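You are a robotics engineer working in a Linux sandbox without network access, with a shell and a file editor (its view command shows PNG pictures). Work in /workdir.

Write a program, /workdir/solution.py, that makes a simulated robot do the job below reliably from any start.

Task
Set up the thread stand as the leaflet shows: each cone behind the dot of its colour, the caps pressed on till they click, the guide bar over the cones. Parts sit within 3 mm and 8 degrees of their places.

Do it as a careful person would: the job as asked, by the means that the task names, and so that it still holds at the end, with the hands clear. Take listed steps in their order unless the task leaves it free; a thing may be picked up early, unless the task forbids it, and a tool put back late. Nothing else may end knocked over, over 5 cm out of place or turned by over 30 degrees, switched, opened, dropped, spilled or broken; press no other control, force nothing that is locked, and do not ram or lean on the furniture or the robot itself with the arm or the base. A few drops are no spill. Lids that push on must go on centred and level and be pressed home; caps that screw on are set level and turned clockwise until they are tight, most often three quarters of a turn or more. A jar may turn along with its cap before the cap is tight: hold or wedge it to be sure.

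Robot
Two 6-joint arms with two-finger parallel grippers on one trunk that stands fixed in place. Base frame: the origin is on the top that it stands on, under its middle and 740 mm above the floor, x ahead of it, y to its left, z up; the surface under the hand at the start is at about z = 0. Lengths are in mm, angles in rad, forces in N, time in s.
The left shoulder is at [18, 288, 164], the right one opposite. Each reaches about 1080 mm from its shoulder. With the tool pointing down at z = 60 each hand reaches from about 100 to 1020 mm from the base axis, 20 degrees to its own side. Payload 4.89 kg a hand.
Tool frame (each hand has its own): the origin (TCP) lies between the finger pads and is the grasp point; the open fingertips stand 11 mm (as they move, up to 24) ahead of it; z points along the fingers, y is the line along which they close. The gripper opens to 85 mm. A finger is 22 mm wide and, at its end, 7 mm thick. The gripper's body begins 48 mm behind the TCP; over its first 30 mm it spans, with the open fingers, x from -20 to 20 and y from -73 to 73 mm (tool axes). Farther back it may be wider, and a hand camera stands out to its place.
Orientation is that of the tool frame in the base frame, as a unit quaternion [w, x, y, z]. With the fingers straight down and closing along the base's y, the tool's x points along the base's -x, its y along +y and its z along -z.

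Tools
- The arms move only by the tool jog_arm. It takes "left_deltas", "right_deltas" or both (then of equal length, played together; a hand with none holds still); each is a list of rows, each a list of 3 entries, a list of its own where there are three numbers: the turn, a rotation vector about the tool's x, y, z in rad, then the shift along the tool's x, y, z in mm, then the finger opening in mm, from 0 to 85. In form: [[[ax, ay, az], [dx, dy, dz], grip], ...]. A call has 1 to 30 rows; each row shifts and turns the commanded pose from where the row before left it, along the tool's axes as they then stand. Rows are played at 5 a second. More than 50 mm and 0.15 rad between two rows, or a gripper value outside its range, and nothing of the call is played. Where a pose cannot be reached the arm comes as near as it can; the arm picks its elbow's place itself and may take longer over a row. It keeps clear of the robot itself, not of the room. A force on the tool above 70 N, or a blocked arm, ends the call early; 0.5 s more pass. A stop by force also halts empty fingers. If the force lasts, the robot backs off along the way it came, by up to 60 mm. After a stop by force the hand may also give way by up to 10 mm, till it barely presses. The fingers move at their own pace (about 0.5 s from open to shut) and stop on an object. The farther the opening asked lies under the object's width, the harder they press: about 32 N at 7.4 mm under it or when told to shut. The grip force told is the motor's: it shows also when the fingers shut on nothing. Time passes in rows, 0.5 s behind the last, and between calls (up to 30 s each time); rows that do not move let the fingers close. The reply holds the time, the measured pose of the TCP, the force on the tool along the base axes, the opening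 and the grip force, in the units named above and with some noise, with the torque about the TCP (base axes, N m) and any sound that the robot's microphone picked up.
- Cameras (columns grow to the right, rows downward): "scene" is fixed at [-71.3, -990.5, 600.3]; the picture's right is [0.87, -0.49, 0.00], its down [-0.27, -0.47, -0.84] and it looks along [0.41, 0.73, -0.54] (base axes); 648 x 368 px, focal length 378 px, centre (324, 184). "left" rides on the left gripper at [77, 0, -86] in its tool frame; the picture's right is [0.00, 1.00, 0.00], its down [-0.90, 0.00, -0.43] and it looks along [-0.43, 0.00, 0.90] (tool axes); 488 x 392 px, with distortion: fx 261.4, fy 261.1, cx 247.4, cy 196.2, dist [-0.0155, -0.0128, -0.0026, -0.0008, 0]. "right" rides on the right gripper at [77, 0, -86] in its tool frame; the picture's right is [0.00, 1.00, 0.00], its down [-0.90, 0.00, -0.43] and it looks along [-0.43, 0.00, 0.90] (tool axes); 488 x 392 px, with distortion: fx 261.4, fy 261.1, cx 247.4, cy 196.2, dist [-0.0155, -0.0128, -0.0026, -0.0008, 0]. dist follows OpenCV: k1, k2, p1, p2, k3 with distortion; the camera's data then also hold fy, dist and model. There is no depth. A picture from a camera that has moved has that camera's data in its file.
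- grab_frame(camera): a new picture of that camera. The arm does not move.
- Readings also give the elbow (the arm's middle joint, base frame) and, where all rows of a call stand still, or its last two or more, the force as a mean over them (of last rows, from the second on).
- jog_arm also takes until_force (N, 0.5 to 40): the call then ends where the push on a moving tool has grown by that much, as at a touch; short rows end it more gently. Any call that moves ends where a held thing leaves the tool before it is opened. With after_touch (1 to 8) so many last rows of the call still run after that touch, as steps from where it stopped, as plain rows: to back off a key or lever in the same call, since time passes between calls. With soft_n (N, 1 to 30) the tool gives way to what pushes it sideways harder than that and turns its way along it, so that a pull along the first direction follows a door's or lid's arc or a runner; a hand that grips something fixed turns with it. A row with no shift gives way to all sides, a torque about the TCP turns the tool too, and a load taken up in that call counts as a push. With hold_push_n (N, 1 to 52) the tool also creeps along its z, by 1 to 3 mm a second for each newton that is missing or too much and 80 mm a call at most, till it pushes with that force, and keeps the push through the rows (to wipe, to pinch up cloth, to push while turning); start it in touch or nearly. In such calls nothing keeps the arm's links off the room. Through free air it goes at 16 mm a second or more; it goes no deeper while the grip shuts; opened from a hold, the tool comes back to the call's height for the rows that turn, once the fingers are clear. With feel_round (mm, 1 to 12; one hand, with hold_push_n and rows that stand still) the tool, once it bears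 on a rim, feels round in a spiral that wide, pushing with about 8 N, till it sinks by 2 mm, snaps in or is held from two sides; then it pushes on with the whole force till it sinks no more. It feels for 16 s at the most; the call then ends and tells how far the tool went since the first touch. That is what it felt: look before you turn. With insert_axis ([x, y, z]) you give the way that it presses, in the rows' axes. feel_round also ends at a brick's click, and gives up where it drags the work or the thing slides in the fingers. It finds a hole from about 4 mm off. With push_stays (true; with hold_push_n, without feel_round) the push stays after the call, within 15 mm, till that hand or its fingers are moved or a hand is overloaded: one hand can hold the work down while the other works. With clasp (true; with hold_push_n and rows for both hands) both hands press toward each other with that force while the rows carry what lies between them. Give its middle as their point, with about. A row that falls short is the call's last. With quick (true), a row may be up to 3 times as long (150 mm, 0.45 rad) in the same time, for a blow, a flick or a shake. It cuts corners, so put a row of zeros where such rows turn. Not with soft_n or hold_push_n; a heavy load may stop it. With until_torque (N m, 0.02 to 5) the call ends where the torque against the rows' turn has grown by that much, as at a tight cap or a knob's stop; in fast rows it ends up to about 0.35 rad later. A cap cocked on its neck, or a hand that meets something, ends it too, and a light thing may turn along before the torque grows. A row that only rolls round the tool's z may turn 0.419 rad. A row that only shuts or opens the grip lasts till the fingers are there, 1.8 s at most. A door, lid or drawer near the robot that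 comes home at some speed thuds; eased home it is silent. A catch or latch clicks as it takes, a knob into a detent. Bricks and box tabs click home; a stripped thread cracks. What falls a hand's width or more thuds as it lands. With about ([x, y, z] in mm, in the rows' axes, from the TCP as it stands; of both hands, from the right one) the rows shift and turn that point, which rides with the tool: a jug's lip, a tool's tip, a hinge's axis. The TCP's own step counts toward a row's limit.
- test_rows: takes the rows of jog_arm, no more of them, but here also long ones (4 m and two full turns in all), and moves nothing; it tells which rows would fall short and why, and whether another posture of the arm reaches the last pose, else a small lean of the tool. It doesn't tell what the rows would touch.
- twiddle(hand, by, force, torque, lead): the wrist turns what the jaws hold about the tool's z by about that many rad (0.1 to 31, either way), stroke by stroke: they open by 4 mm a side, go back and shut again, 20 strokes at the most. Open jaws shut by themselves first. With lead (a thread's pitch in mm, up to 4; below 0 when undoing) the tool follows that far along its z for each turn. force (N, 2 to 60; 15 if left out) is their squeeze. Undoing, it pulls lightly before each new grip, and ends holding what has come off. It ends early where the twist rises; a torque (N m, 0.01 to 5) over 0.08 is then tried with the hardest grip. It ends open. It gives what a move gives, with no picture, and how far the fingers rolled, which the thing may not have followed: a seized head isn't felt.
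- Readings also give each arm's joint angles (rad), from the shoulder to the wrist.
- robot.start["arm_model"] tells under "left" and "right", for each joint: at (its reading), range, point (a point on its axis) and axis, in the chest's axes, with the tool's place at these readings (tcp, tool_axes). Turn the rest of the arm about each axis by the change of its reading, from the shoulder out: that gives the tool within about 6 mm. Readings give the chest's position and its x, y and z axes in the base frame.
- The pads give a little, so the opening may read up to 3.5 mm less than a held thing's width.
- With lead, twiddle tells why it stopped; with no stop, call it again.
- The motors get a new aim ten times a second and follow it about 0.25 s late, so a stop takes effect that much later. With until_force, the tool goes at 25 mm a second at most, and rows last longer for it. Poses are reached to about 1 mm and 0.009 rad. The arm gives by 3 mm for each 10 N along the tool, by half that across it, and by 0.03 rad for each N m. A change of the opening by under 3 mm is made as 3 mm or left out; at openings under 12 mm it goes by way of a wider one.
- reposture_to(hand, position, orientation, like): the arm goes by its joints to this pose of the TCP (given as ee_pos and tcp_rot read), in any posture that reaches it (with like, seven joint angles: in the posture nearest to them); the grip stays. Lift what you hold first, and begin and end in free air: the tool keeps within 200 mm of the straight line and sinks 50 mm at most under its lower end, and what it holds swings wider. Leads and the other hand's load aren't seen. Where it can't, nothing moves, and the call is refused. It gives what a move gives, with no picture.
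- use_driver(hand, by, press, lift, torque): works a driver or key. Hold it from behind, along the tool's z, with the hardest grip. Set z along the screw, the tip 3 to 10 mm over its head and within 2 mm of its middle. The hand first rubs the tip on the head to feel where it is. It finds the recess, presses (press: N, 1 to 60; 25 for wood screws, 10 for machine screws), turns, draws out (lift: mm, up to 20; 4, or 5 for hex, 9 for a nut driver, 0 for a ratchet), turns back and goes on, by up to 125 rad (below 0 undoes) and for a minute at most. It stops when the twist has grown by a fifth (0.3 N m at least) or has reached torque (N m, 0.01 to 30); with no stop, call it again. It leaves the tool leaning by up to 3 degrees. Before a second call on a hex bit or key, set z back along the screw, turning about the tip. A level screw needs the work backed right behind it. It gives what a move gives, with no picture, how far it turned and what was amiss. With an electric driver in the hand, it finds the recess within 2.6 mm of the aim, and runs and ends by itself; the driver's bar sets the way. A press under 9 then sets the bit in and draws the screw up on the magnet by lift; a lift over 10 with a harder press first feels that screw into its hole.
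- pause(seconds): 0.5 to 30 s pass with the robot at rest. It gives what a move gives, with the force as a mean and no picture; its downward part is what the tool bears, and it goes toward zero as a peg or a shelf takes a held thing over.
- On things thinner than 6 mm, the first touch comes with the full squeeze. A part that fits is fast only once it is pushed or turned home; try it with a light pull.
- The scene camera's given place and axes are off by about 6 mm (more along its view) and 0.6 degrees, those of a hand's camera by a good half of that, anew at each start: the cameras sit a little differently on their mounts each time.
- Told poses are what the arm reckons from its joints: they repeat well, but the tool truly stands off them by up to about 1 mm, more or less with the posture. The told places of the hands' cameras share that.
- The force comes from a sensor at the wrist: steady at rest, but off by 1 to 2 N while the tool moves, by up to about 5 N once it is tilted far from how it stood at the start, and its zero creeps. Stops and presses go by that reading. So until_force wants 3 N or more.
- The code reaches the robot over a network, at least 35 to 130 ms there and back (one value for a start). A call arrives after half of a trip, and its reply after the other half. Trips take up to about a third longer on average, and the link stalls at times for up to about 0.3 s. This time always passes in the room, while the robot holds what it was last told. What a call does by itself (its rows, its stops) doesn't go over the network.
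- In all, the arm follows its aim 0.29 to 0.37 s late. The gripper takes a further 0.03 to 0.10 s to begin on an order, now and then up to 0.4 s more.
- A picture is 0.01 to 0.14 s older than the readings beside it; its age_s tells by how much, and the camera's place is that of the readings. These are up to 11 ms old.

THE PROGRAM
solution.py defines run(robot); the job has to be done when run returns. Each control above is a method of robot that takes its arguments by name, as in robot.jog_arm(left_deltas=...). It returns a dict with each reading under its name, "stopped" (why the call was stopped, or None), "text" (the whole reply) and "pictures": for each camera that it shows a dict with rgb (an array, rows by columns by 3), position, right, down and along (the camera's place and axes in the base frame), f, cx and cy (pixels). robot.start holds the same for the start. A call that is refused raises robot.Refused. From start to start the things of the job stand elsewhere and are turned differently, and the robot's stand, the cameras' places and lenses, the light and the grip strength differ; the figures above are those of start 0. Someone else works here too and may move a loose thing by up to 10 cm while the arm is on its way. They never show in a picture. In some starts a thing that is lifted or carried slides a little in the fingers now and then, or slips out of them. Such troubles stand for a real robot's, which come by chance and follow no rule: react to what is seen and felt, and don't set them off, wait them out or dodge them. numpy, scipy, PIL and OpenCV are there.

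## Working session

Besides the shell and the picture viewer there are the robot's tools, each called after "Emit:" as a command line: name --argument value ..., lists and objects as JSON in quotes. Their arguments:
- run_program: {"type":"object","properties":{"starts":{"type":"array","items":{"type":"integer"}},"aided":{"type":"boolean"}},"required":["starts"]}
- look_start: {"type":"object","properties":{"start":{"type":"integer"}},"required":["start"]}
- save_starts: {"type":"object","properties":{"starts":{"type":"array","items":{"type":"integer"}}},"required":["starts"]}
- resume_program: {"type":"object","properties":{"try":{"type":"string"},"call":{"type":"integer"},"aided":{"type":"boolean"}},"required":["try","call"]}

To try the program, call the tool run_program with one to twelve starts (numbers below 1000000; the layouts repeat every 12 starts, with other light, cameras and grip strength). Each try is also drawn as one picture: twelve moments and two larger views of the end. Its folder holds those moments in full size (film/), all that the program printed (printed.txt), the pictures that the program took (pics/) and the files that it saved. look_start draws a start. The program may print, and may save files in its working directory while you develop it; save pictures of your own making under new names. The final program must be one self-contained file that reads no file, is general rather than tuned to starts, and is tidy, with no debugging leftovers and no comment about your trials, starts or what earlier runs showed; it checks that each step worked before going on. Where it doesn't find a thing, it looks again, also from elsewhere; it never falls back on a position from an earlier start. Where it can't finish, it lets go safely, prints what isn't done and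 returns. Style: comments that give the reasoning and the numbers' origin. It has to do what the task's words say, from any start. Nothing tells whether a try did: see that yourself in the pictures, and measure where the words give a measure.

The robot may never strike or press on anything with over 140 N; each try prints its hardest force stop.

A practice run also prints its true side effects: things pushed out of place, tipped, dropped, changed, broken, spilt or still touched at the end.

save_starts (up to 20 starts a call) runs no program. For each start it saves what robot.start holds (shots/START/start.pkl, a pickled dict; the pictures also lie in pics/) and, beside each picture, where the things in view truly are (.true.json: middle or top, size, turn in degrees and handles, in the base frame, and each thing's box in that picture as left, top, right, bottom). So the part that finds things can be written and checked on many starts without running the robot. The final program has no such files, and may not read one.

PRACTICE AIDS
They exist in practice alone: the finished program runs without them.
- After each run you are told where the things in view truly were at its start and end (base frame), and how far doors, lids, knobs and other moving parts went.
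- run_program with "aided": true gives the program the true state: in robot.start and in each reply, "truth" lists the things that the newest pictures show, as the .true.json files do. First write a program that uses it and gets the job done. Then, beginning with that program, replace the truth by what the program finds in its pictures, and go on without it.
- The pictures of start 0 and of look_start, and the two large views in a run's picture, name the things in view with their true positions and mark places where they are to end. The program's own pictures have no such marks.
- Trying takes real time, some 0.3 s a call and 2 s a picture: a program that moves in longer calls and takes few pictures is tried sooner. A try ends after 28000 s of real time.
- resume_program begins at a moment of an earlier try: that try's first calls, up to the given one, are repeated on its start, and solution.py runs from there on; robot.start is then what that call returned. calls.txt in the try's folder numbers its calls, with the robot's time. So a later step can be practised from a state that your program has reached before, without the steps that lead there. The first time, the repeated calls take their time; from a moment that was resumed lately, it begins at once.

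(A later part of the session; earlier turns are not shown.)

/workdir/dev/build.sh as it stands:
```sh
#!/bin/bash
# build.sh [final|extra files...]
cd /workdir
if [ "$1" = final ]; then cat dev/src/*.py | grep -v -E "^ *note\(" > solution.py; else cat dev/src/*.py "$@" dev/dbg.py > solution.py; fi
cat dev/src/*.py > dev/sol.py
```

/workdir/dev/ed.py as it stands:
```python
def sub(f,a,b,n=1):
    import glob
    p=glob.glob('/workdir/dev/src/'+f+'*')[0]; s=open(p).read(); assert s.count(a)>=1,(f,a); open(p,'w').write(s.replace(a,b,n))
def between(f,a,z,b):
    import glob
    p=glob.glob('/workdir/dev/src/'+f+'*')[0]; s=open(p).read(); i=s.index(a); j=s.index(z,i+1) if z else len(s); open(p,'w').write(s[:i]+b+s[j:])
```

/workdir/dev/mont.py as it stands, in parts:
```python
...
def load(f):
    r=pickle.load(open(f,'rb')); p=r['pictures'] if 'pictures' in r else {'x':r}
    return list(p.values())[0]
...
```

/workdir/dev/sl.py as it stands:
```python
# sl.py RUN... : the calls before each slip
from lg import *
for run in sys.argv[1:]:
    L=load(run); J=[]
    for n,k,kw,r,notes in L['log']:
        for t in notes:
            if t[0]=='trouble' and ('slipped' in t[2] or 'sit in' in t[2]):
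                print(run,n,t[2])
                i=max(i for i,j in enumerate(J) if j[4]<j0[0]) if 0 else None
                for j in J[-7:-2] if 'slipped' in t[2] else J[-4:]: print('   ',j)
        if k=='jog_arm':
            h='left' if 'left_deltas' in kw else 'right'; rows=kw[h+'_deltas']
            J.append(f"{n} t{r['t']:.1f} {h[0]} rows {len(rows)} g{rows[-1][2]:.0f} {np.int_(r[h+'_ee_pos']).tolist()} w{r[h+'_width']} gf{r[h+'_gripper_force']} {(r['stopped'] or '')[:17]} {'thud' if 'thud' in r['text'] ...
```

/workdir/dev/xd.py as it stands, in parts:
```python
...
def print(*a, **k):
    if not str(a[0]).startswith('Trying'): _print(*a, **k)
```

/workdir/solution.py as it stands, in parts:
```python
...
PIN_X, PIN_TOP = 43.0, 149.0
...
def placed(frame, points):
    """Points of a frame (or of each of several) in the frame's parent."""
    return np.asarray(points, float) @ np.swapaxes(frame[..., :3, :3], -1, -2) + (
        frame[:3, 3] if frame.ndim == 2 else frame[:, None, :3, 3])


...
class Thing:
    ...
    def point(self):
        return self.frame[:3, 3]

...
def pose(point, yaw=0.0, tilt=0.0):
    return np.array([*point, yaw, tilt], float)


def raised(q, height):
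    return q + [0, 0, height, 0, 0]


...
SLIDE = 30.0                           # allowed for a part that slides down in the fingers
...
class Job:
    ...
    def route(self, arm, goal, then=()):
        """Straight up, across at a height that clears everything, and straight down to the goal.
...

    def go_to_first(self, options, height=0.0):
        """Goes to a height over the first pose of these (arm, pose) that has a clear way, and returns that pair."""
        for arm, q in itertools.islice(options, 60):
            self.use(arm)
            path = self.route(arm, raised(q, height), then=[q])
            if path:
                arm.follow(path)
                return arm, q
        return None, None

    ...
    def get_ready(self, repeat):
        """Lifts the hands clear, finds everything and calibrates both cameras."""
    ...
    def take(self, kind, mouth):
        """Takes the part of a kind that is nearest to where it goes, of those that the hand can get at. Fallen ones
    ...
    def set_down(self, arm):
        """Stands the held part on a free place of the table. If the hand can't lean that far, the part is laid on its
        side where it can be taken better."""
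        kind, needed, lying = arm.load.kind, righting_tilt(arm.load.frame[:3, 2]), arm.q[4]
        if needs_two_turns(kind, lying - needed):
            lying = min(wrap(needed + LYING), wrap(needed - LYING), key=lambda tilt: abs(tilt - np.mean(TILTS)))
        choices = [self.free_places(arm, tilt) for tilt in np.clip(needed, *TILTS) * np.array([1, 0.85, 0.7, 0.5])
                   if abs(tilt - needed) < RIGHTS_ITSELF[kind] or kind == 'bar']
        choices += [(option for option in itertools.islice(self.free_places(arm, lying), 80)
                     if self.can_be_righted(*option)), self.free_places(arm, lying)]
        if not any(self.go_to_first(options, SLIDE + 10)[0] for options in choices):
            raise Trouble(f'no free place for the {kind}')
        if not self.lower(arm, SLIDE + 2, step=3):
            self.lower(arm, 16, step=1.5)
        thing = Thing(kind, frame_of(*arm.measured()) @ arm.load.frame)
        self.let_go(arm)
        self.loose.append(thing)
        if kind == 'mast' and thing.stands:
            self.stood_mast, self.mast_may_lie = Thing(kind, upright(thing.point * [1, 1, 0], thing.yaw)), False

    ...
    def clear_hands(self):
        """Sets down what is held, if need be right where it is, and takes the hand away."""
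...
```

```bash
cd /workdir && tail -22 runs/008_start0/solution.py | cut -c1-200; sed -n 16,29p runs/008_start0/printed.txt | cut -c1-220; echo ======; tail -22 runs/009_start0/solution.py | cut -c1-200; sed -n 10,24p runs/009_start0/printed.txt | cut -c1-220; echo =====; tail -16 runs/010_start0/solution.py | cut -c1-200; cut -c1-200 runs/010_start0/printed.txt | tail -22
```

```text
        return r
def run(robot):
    a=A(robot,'right'); a.g=0
    y=.0234; ex=np.array([np.cos(y),np.sin(y),0]); ey=np.array([-np.sin(y),np.cos(y),0]); o=np.array([316.04,-152.61,0]); Z=np.array([0,0,1.])
    S=o+98*ex
    good=[]
    for dx,dy in [(0,-2),(0,-1.5),(0,-1),(0,-.5),(0,0),(0,.5),(0,1),(0,1.5),(0,2),(-2,0),(-1.5,0),(-1,0),(-.5,0),(.5,0),(1,0),(1.5,0),(2,0)]:
        q=S+dx*ex+dy*ey
        a.go(q+256*Z); a.go(q+254*Z)
        st=a.go(q+244*Z,step=1,until_force=4,tag=f'try {dx} {dy}')
        if not st: good.append(q)
        a.go(d=(256-a.p[2])*Z,step=5)
    if not good: return
    q=np.mean(good,0); print(q-S)
    a.go(q+254*Z); a.go(q+244*Z,step=1,until_force=4,tag='in'); a.go(q+205*Z,step=2,until_force=5,tag='home'); a.pic('m0',show='mast')
    for f in (10,20,30): a.go(d=-14*Z,step=1,until_force=f,tag='press%d'%f)
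    a.pic('m1',show='mast')
    a.go(g=30,tag='open'); a.pic('m2',show='mast'); a.go(d=50*Z); a.pic('m3',show='mast'); a.go(d=40*Z); a.pic('m4',show='mast')
    by=np.radians(12.1)
    a.go([222,-140.5,300],Rz(by)@DOWN,g=40); a.go([222,-140.5,55]); a.go([222,-140.5,30],step=10,until_force=8); a.pic('b0',show='bar')
    a.go(g=0,tag='shut'); a.go(d=20*Z,step=10); a.pic('b1',show='bar'); a.go([222,-140.5,300]); a.go(S+300*Z,Rz(y)@DOWN); a.go(S+275*Z); a.pic('b2',show='bar')
    a.go(S+275*Z+25*ey); a.pic('b3'); a.go(S+275*Z)
try 1.5 0 t 208.4 at [ 415.1 -150.5  251. ] err [-0.41 -0.22  0.  ] [ 0.004 -0.004  0.   ] F [-0.3, 0.2, 0.4] M [-0.01, -0.03, -0.01] w 12.0 31.9 ['stopped in row 6 (right hand): the force']
try 2 0 t 214.0 at [ 415.6 -150.4  243.9] err [-0.41 -0.13 -0.1 ] [ 0.002  0.    -0.002] F [-1.1, -0.2, 0.7] M [-0.07, 0.26, 0.0] w 12.0 32.2 []
[-0.10231241  0.09763284  0.        ]
in t 219.0 at [ 414.4 -150.3  244.3] err [ 0.49 -0.08  0.3 ] [ 0.004 -0.004  0.   ] F [0.7, 0.7, 0.6] M [-0.08, -0.19, -0.01] w 12.0 31.9 []
home t 222.9 at [ 414.3 -149.8  217.3] err [0.39 0.42 0.  ] [0.006 0.    0.   ] F [0.1, -0.4, 1.8] M [-0.03, -0.07, 0.02] w 12.0 31.5 ['stopped in row 17 (right hand): the forc']
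     square mast [414.0, -150.0, 123.0] -89.0 0 [18.0, 228.0]
press10 t 224.9 at [ 414.4 -150.2  217.3] err [0.49 0.02 0.  ] [0.002 0.    0.   ] F [0.2, 0.3, 1.3] M [-0.05, 0.04, 0.01] w 12.0 32.4 ['stopped in row 6 (right hand): the force']
press20 t 227.4 at [ 414.9 -150.   217.3] err [0.99 0.22 0.  ] [ 0.004 -0.004  0.   ] F [0.1, 0.7, 2.3] M [-0.14, -0.12, 0.01] w 12.0 32.0 ['stopped in row 10 (right hand): the forc']
press30 t 230.9 at [ 414.4 -149.8  210.5] err [0.49 0.42 7.2 ] [ 0.004 -0.006 -0.   ] F [0.2, -0.1, 18.1] M [-0.08, 0.05, 0.01] w 12.0 32.1 []
     square mast [414.0, -150.0, 123.0] -89.0 0 [18.0, 228.0]
open t 233.0 at [ 414.5 -149.9  210.6] err [0.59 0.32 7.3 ] [ 0.004 -0.006 -0.   ] F [0.1, 0.0, 1.5] M [0.01, 0.02, 0.02] w 30.0 0.1 []
     square mast [413.0, -151.0, 123.0] -89.0 0 [18.0, 228.0]
     square mast [413.0, -151.0, 123.0] -89.0 0 [18.0, 228.0]
     square mast [413.0, -151.0, 123.0] -89.0 0 [18.0, 228.0]
======
            if show and show in t['name']: print('    ',t['name'],t['centre'],t['yaw'],t['tilt'],t['foot_top_z'])
        return r
def run(robot):
    a=A(robot,'right'); a.g=0
    y=.0234; ex=np.array([np.cos(y),np.sin(y),0]); ey=np.array([-np.sin(y),np.cos(y),0]); o=np.array([316.04,-152.61,0]); Z=np.array([0,0,1.])
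    S=o+98*ex
    a.R=Rz(y)@DOWN; a.p=S+275*Z
    for dx,dy in [(0,-3),(0,-2),(0,-1),(0,0),(0,1),(0,2),(0,3),(-3,0),(-2,0),(-1,0),(1,0),(2,0),(3,0)]:
        q=S+dx*ex+dy*ey
        a.go(q+264*Z); a.go(q+262*Z)
        st=a.go(q+251*Z,step=1,until_force=4,tag=f'try {dx} {dy}')
        a.go(d=(264-a.p[2])*Z,step=5)
    a.go(S+262*Z); a.go(S+225*Z,step=1,until_force=4,tag='in'); a.pic('s0',show='guide')
    for f in (8,12,20): a.go(d=-12*Z,step=1,until_force=f,tag='press%d'%f)
    a.pic('s1',show='guide')
    a.go(g=40,tag='open'); a.pic('s2',show='guide'); a.go(d=50*Z); a.pic('s3',show='guide'); a.go(d=50*Z); a.pic('s4',show='guide')
    # pad, light grip
    pin=o+43*ex+42.5*ey
    a.go([268.6,71.8,340],DOWN,g=66); a.go([268.6,71.8,50]); a.go([268.6,71.8,21.8],step=10,until_force=8)
    for g in (58,55,52): a.go(g=g,tag='g%d'%g)
    a.pic('p0',show='felt'); a.go(d=20*Z,step=10,tag='lift'); a.pic('p1',show='felt'); a.go(d=60*Z,tag='lift'); a.pic('p2',show='felt')
    a.go(g=49,tag='g49');a.pic('p3',show='felt');a.go(g=46,tag='g46');a.pic('p4',show='felt')
try -1 0 t 304.7 at [ 412.9 -150.9  250.6] err [-0.11 -0.56 -0.4 ] [ 0.004 -0.002 -0.003] F [0.2, 0.7, 0.7] M [-0.08, 0.0, 0.0] w 24.0 32.2 []
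try 1 0 t 310.8 at [ 415.  -150.1  251. ] err [-0.01  0.19  0.  ] [ 0.004 -0.002 -0.003] F [-0.3, 0.5, 0.5] M [-0.06, -0.08, 0.02] w 24.0 32.1 []
try 2 0 t 316.8 at [ 415.8 -150.7  250.9] err [-0.21 -0.43 -0.1 ] [ 0.004  0.    -0.003] F [0.3, 0.3, 0.4] M [-0.04, 0.02, 0.03] w 24.0 31.9 []
try 3 0 t 321.8 at [ 417.2 -150.3  257.5] err [ 0.19 -0.05  0.  ] [ 0.004  0.    -0.003] F [0.2, 0.4, 1.4] M [-0.07, 0.02, 0.0] w 24.0 31.9 ['stopped in row 7 (right hand): the force']
in t 329.8 at [ 414.1 -150.3  238.4] err [0.09 0.02 0.  ] [ 0.004 -0.002 -0.003] F [0.1, -0.1, 1.3] M [0.04, -0.02, 0.01] w 24.0 31.7 ['stopped in row 27 (right hand): the forc']
     thread guide bar [388.0, -151.0, 222.0] -89.0 0 [208.0, 236.0]
press8 t 331.6 at [ 414.5 -150.1  238.4] err [0.49 0.22 0.  ] [ 0.004  0.    -0.003] F [0.4, -0.3, 1.9] M [0.07, 0.05, -0.01] w 24.0 31.3 ['stopped in row 6 (right hand): the force']
press12 t 333.6 at [ 414.5 -150.   238.3] err [0.49 0.32 0.  ] [ 0.004  0.    -0.003] F [0.1, 0.6, 2.1] M [-0.08, 0.0, 0.0] w 24.0 30.9 ['stopped in row 7 (right hand): the force']
press20 t 336.4 at [ 414.4 -150.3  238.3] err [0.39 0.02 0.  ] [ 0.002 -0.008 -0.003] F [0.5, 0.3, 2.5] M [-0.03, 0.08, 0.0] w 24.0 31.8 ['stopped in row 11 (right hand): the forc']
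     thread guide bar [389.0, -151.0, 222.0] -89.0 0 [208.0, 235.0]
open t 337.6 at [ 414.4 -150.3  238.3] err [0.39 0.02 0.  ] [ 0.002 -0.008 -0.003] F [0.6, 0.2, 0.4] M [-0.03, 0.09, 0.0] w 40.0 0.1 []
     thread guide bar [383.0, -151.0, 220.0] -89.0 4 [204.0, 236.0]
     thread guide bar [383.0, -151.0, 220.0] -89.0 4 [204.0, 236.0]
     thread guide bar [383.0, -151.0, 220.0] -89.0 4 [204.0, 236.0]
 t 345.9 at [268.2  71.5  21. ] err [-0.4 -0.3 -0.8] [0.002 0.002 0.002] F [0.7, -0.1, 1.5] M [0.03, 0.11, 0.0] w 66.0 0.1 ['the right forearm leant on something, up']
=====
            if show and show in t['name']: print('    ',t['name'],t['centre'],t['yaw'],t['tilt'],t['foot_top_z'])
        return r
def run(robot):
    a=A(robot,'right'); a.g=66
    y=.0234; ex=np.array([np.cos(y),np.sin(y),0]); ey=np.array([-np.sin(y),np.cos(y),0]); o=np.array([316.04,-152.61,0]); Z=np.array([0,0,1.])
    a.R=DOWN
    a.go([428,-453,330]); 
    L=A(robot,'left'); L.R=DOWN
    L.go([400,400,400],g=66); L.go([329,262,200]); L.go([329,262,50]); L.go([329,262,22.5],step=10,until_force=8); L.pic('p0')
    for g in (58,55,52): L.go(g=g,tag='g%d'%g)
    L.pic('p1'); L.go(d=20*Z,step=10,tag='lift'); L.pic('p2'); L.go(d=60*Z,tag='lift'); L.pic('p3')
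    L.go(d=[0,100,0]); L.go(d=[0,-100,0]); L.pic('p4')
    for g in (49,46,43): L.go(g=g,tag='g%d'%g);L.pic('g%d'%g)
    L.go([329,262,24]); L.go(g=66,tag='open'); L.go(d=40*Z); L.pic('p5')
    print(L.last['text'])
    print(robot.start['arm_model'] if 'arm_model' in robot.start else None)
open t 378.9 at [329.1 261.1  24.1] err [ 0.1 -0.9  0.1] [ 0.     0.    -0.002] F [0.0, 0.1, -0.1] M [-0.05, -0.01, 0.03] w 66.0 0.1 []
t: 379.9
left_ee_pos: [329.2, 261.3, 64.1]
left_tcp_rot: [0.0, -0.001, 1.0, 0.0]
left_contact_force: [0.2, 0.0, -0.1]
left_moment: [0.0, 0.04, 0.02]
left_width: 66.0
left_gripper_force: 0.0
left_joint angles: [0.089, -0.241, 0.0, 2.574, 2.334, 1.571, 0.091]
left_elbow: [-41.8, 422.0, 576.7]
right_ee_pos: [427.6, -451.6, 330.8]
right_tcp_rot: [0.002, 0.0, 1.0, -0.002]
right_contact_force: [0.3, 0.6, 0.8]
right_moment: [-0.08, 0.05, 0.0]
right_width: 66.0
right_gripper_force: 0.0
right_joint angles: [-0.456, -0.358, 0.0, 1.902, 1.55, 1.573, -0.456]
right_elbow: [-70.1, -348.0, 562.0]
left joints allow a turn about the tool's z of: [3.142, -2.967]
chest position: [-0.1, -0.0, 164.1]
chest axes: [[1.0, 0.0001, 0.0], [-0.0001, 1.0, 0.0], [0.0, 0.0, 1.0]]
{'left': {'at': [0.30631, 0.39811, 0.0, 1.34862, 1.74777, 1.5701, 0.30718], 'range': [[-2.96706, 2.96706], [-1.65806, 1.95477], [0.0, 0.0], [0.03491, 2.86234], [-1.15192, 4.76475], [-2.96706, 2.96706]
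```

```bash
cd /workdir && ls start0 start0/pics shots | head -50 | tr '\n' ' '; echo; python3 - <<'E'
import json,glob
for f in sorted(glob.glob('shots/0/pics/*.true.json')+glob.glob('shots/0/*.true.json'))[:3]:
    d=json.load(open(f)); 
    L=d if isinstance(d,list) else d.get('things',d)
    print(f, type(d), list(d.keys()) if isinstance(d,dict) else '')
    for t in (L if isinstance(L,list) else []):
        if any(k in t.get('name','') for k in ('bar','mast','base','place')): print('  ',t)
E
for f in dev/x1.py dev/x2.py dev/x3.py dev/xd.py dev/xe.py dev/xf.py dev/xs.py dev/sl.py dev/off.py; do echo "-- $f: $(head -2 $f | cut -c1-160 | tr '\n' '|')"; done
```

```text
shots: 0 1 10 11 2 3 4 5 6 7 8 9  start0: pics  start0/pics: 000_left.json 000_left.png 000_right.json 000_right.png 000_scene.json 000_scene.png 
shots/0/pics/000_left.true.json <class 'dict'> ['time_s', 'things']
   {'name': 'thread stand base', 'centre': [367.0, -152.0, 74.0], 'size': [356.0, 128.0, 149.0], 'yaw': -89.0, 'tilt': 0, 'foot_top_z': [0.0, 149.0]}
   {'name': 'square mast', 'centre': [557.0, -550.0, 111.0], 'size': [12.0, 12.0, 210.0], 'yaw': -121.0, 'tilt': 0, 'foot_top_z': [6.0, 216.0]}
   {'name': 'thread guide bar', 'centre': [197.0, -147.0, 13.0], 'size': [284.0, 75.0, 26.0], 'yaw': -78.0, 'tilt': 0, 'foot_top_z': [0.0, 26.0]}
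shots/0/pics/000_right.true.json <class 'dict'> ['time_s', 'things']
   {'name': 'thread stand base', 'centre': [367.0, -152.0, 74.0], 'size': [356.0, 128.0, 149.0], 'yaw': -89.0, 'tilt': 0, 'foot_top_z': [0.0, 149.0], 'box': [303, -14, 501, 67]}
   {'name': 'square mast', 'centre': [557.0, -550.0, 111.0], 'size': [12.0, 12.0, 210.0], 'yaw': -121.0, 'tilt': 0, 'foot_top_z': [6.0, 216.0], 'box': [82, 147, 160, 214]}
   {'name': 'thread guide bar', 'centre': [197.0, -147.0, 13.0], 'size': [284.0, 75.0, 26.0], 'yaw': -78.0, 'tilt': 0, 'foot_top_z': [0.0, 26.0]}
shots/0/pics/000_scene.true.json <class 'dict'> ['time_s', 'things']
   {'name': 'thread stand base', 'centre': [367.0, -152.0, 74.0], 'size': [356.0, 128.0, 149.0], 'yaw': -89.0, 'tilt': 0, 'foot_top_z': [0.0, 149.0], 'box': [268, 117, 362, 214]}
   {'name': 'square mast', 'centre': [557.0, -550.0, 111.0], 'size': [12.0, 12.0, 210.0], 'yaw': -121.0, 'tilt': 0, 'foot_top_z': [6.0, 216.0], 'box': [459, 153, 482, 223]}
   {'name': 'thread guide bar', 'centre': [197.0, -147.0, 13.0], 'size': [284.0, 75.0, 26.0], 'yaw': -78.0, 'tilt': 0, 'foot_top_z': [0.0, 26.0], 'box': [260, 180, 281, 221]}
-- dev/x1.py: |def run(robot):|
-- dev/x2.py: |_enter = Job.enter|
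-- dev/x3.py: |def run(robot):|
-- dev/xd.py: |# test: let each part go once on its way, to practise the recovery|
-- dev/xe.py: |_lg = Job.let_go|
-- dev/xf.py: VARIANTS=[(7,-0.5,-0.045),(7,-0.5,0),(7,1,0),(7,3,0),(9,0,0),(5,0,0),(-7,0,0)]|
-- dev/xs.py: SEED=int(__import__('time').time()) % 1000; MODES='rrt'; KINDS='mast bar'|
-- dev/sl.py: # sl.py RUN... : the calls before each slip|from lg import *|
-- dev/off.py: from lg import *|import sol as S|
```

View /workdir/start0/pics/000_left.png

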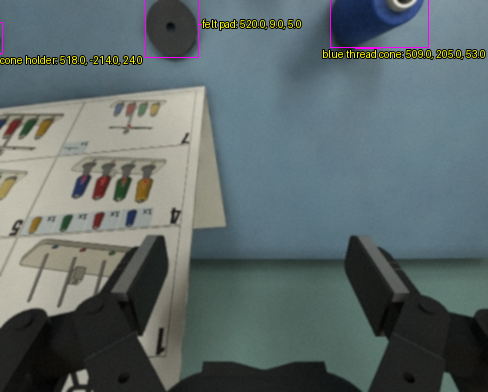

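```bash
cd /workdir && cat dev/xe.py | cut -c1-200 | head -40; echo -----; cat dev/xf.py | cut -c1-200 | head -40; echo ----; cat dev/x3.py | cut -c1-200 | head -30; tail -3 runs/050_start97/calls.txt
```

```text
_lg = Job.let_go
def _truth(j, tag):
    r = j.robot.grab_frame(camera='scene'); T = {u['name']: u for u in r['truth']}
    inv = np.linalg.inv(j.stand.frame)
    return f"{tag} " + ' '.join(f"{placed(inv, T[k]['centre'])[0] - x:.1f}" for k, x in (('square mast', 98), ('thread guide bar', 72.5))) + f" t{T['thread guide bar']['tilt']} F{j.active.reply[j.acti
def _lg2(j, arm):
    kind = arm.load.kind; X = j.stand.frame[:3, 0]
    if kind != 'bar': return _lg(j, arm)
    home = placed(j.stand.frame, (SOCKET_X, 0, 0)); d = (home - j.load_point(arm)) * [1, 1, 0]
    q = arm.q + [*d, 0, 0]; at = q; first = True
    for back, end, sag in VARIANTS:
        if not first:
            arm.follow([q + [*(-3.5 * X), 0, 0]], 2); arm.grip(0)
        first = False
        arm.follow([q + [*(back * X), 0, 0]], 1.5, 10); s = _truth(j, 'back')
        e = q + [*(end * X), 0, sag]; e[:3] += (axes(q) - axes(e)) @ (arm.load.point + arm.load.frame[:3, 2] * 10)
        arm.follow(list(np.linspace(arm.q, e, 8)), 1.0); s += _truth(j, ' end')
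        arm.grip(38); s += _truth(j, ' free'); j.robot.pause(seconds=20); s += _truth(j, ' 20s')
        print(back, end, sag, s)
    _lg(j, arm)
Job.let_go = _lg2
-----
VARIANTS=[(7,-0.5,-0.045),(7,-0.5,0),(7,1,0),(7,3,0),(9,0,0),(5,0,0),(-7,0,0)]
----

def run(robot):
    h = 'right' if robot.start['right_ee_pos'][2] < 100 else 'left'
    arm = Arm(robot, h); arm.opening = 64.0; q0 = arm.q; rng = np.random.default_rng(1)
    def pad():
        T = robot.grab_frame(camera=h)['truth']
        return min((u for u in T if u['name'] == 'felt pad'), key=lambda u: np.linalg.norm(np.subtract(u['centre'], arm.point)))
    arm.follow([raised(arm.q, 30)]); u = pad()
    for sq in (46, 43, 40):
        out = []
        for i in range(14):
            t = Thing('pad', upright([*(u['centre'][:2] + rng.normal(0, .6, 2)), 0]))
            q = Job.grip_pose(t, GRIPS['pad'], q0[3], (0, .3)[i % 2])
            arm.follow([raised(q, 25)]); arm.follow([q], 5, TOUCH)
            arm.grip(sq); a = bool(arm.reply['stopped']); arm.holds(); b = bool(arm.reply['stopped']); w, g = arm.width, arm.reply[h + '_gripper_force']
            arm.load = t; s = ''
            try:
                arm.follow([raised(arm.q, 40)], 10); arm.follow([raised(q, 45) + [0, 0, 0, .4, 0], raised(q, 80), raised(q, 45), raised(q, 6)])
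                u2 = pad(); s = f"t{u2['tilt']}z{u2['centre'][2] - arm.point[2] + q[2]:.0f}"
                arm.follow([raised(q, 1)], 5)
            except Trouble: s = 'SLIP'
            arm.load = None; arm.grip(64); arm.follow([raised(q, 30)]); u = pad()
            out.append(f"{'x' * a}{'y' * b}{w}/{g} {s}")
        print(sq, ' | '.join(out))
488 667.2 s grab_frame
489 667.4 s test_rows
490 671.5 s jog_arm
```

```bash
cd /workdir/dev && cp -r src src_ctx8_backup && python3 - <<'E'
from ed import *
sub('60', '''    def go_to_first(self, options, height=0.0):
        """Goes to a height over the first pose of these (arm, pose) that has a clear way, and returns that pair."""
''', '''    def go_to_first(self, options, height=0.0, beyond=0.0):
        """Goes to a height over the first pose of these (arm, pose) that has a clear way, and returns that pair.
        The arm must also be able to go on down to a depth beyond that pose."""
''')
sub('60', "path = self.route(arm, raised(q, height), then=[q])", "path = self.route(arm, raised(q, height), then=[raised(q, -beyond)])")
sub('60', '''        if not any(self.go_to_first(options, SLIDE + 10)[0] for options in choices):
''', '''        # The table is felt for from 8 mm over to 8 mm under where it should be met.
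        if not any(self.go_to_first(options, SLIDE + 10, beyond=10)[0] for options in choices):
''')
E
diff -r src src_ctx8_backup
cat > xsd.py <<'E'
def run(robot):
    j = Job(robot); j.get_ready(0)
    for kind in ('pad', 'holder', 'cap', 'green'):
        arm, thing = j.take(kind, placed(j.stand.frame, (PIN_X, 0, PIN_TOP)))
        j.set_down(arm)
        print(kind, arm.hand, thing.point.round(), '->', j.loose[-1].point.round(1))
    j.clear_hands()
E
cd /workdir && cat dev/src/*.py dev/xsd.py | grep -v -E "^ *note\(" > solution.py && python3 -m py_compile solution.py
```

```text
diff -r src/60_job.py src_ctx8_backup/60_job.py
135,137c135,136
<     def go_to_first(self, options, height=0.0, beyond=0.0):
<         """Goes to a height over the first pose of these (arm, pose) that has a clear way, and returns that pair.
<         The arm must also be able to go on down to a depth beyond that pose."""
---
>     def go_to_first(self, options, height=0.0):
>         """Goes to a height over the first pose of these (arm, pose) that has a clear way, and returns that pair."""
140c139
<             path = self.route(arm, raised(q, height), then=[raised(q, -beyond)])
---
>             path = self.route(arm, raised(q, height), then=[q])
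515,516c514
<         # The table is felt for from 8 mm over to 8 mm under where it should be met.
<         if not any(self.go_to_first(options, SLIDE + 10, beyond=10)[0] for options in choices):
---
>         if not any(self.go_to_first(options, SLIDE + 10)[0] for options in choices):
```

Emit:
resume_program --try "050_start105" --call 1

```text
start 105: the program ran to its end; ended at 191 s after 200 calls; force stops 0; side effects: none; picture: runs/053_start105/film.png
truly, at the start (base frame, mm): thread stand base middle [371.0, -3.0, 74.0], turned -90.0 degrees; felt pad middle [248.0, 295.0, 5.0], turned 1.0 degrees; cone holder middle [524.0, -172.0, 24.0], turned -143.0 degrees; yellow thread cone middle [529.0, -286.0, 53.0], turned -65.0 degrees; felt pad middle [241.0, 372.0, 5.0], turned 172.0 degrees; cone holder middle [216.0, -397.0, 24.0], turned 152.0 degrees; green thread cone middle [447.0, 244.0, 53.0], turned 122.0 degrees; felt pad middle [68.0, 92.0, 5.0], turned 168.0 degrees; cone holder middle [537.0, -406.0, 24.0], turned -124.0 degrees; red thread cone middle [436.0, -236.0, 53.0], turned -79.0 degrees; felt pad middle [245.0, 211.0, 5.0], turned -102.0 degrees; cone holder middle [82.0, -232.0, 24.0], turned 85.0 degrees; blue thread cone middle [438.0, 380.0, 53.0], turned 68.0 degrees; square mast middle [399.0, -469.0, 111.0], turned -75.0 degrees; thread guide bar middle [199.0, -31.0, 13.0], turned -82.0 degrees; spool cap middle [331.0, 332.0, 8.0], turned -123.0 degrees
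truly, at the end (base frame, mm): thread stand base middle [371.0, -3.0, 74.0], turned -90.0 degrees; felt pad middle [248.0, 295.0, 5.0], turned 1.0 degrees; cone holder middle [520.0, -160.0, 24.0], turned -113.0 degrees; yellow thread cone middle [529.0, -286.0, 53.0], turned -65.0 degrees; felt pad middle [241.0, 372.0, 5.0], turned 172.0 degrees; cone holder middle [216.0, -397.0, 24.0], turned 152.0 degrees; green thread cone middle [518.0, 480.0, 53.0], turned 122.0 degrees; cone holder middle [537.0, -406.0, 24.0], turned -124.0 degrees; red thread cone middle [436.0, -236.0, 53.0], turned -79.0 degrees; felt pad middle [199.0, 198.0, 5.0], turned -85.0 degrees; blue thread cone middle [438.0, 380.0, 53.0], turned 68.0 degrees; square mast middle [399.0, -469.0, 111.0], turned -75.0 degrees; thread guide bar middle [199.0, -31.0, 13.0], turned -82.0 degrees; spool cap middle [331.0, 332.0, 8.0], turned -123.0 degrees; spool cap middle [320.0, -345.0, 8.0], turned -106.0 degrees; spool cap middle [319.0, 240.0, 8.0], turned -94.0 degrees
pad left [245. 212.   0.] -> [200.  199.6  -0.3]
holder right [ 524. -172.    0.] -> [ 5.201e+02 -1.599e+02  1.000e-01]
cap left [366. 224.   0.] -> [3.203e+02 2.402e+02 2.000e-01]
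green left [447. 244.   0.] -> [ 5.191e+02  4.807e+02 -2.000e-01]
```

```bash
cd /workdir && dev/build.sh final && python3 -m py_compile solution.py && awk 'length>120' solution.py | wc -l && diff solution.py dev/final_050.py; grep -n -E "open\(|pickle|truth|import os|note\(|_pack" solution.py; cp solution.py dev/final_054.py
```

```text
0
1089,1091c1089,1090
<     def go_to_first(self, options, height=0.0, beyond=0.0):
<         """Goes to a height over the first pose of these (arm, pose) that has a clear way, and returns that pair.
<         The arm must also be able to go on down to a depth beyond that pose."""
---
>     def go_to_first(self, options, height=0.0):
>         """Goes to a height over the first pose of these (arm, pose) that has a clear way, and returns that pair."""
1094c1093
<             path = self.route(arm, raised(q, height), then=[raised(q, -beyond)])
---
>             path = self.route(arm, raised(q, height), then=[q])
1463,1464c1462
<         # The table is felt for from 8 mm over to 8 mm under where it should be met.
<         if not any(self.go_to_first(options, SLIDE + 10, beyond=10)[0] for options in choices):
---
>         if not any(self.go_to_first(options, SLIDE + 10)[0] for options in choices):
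```

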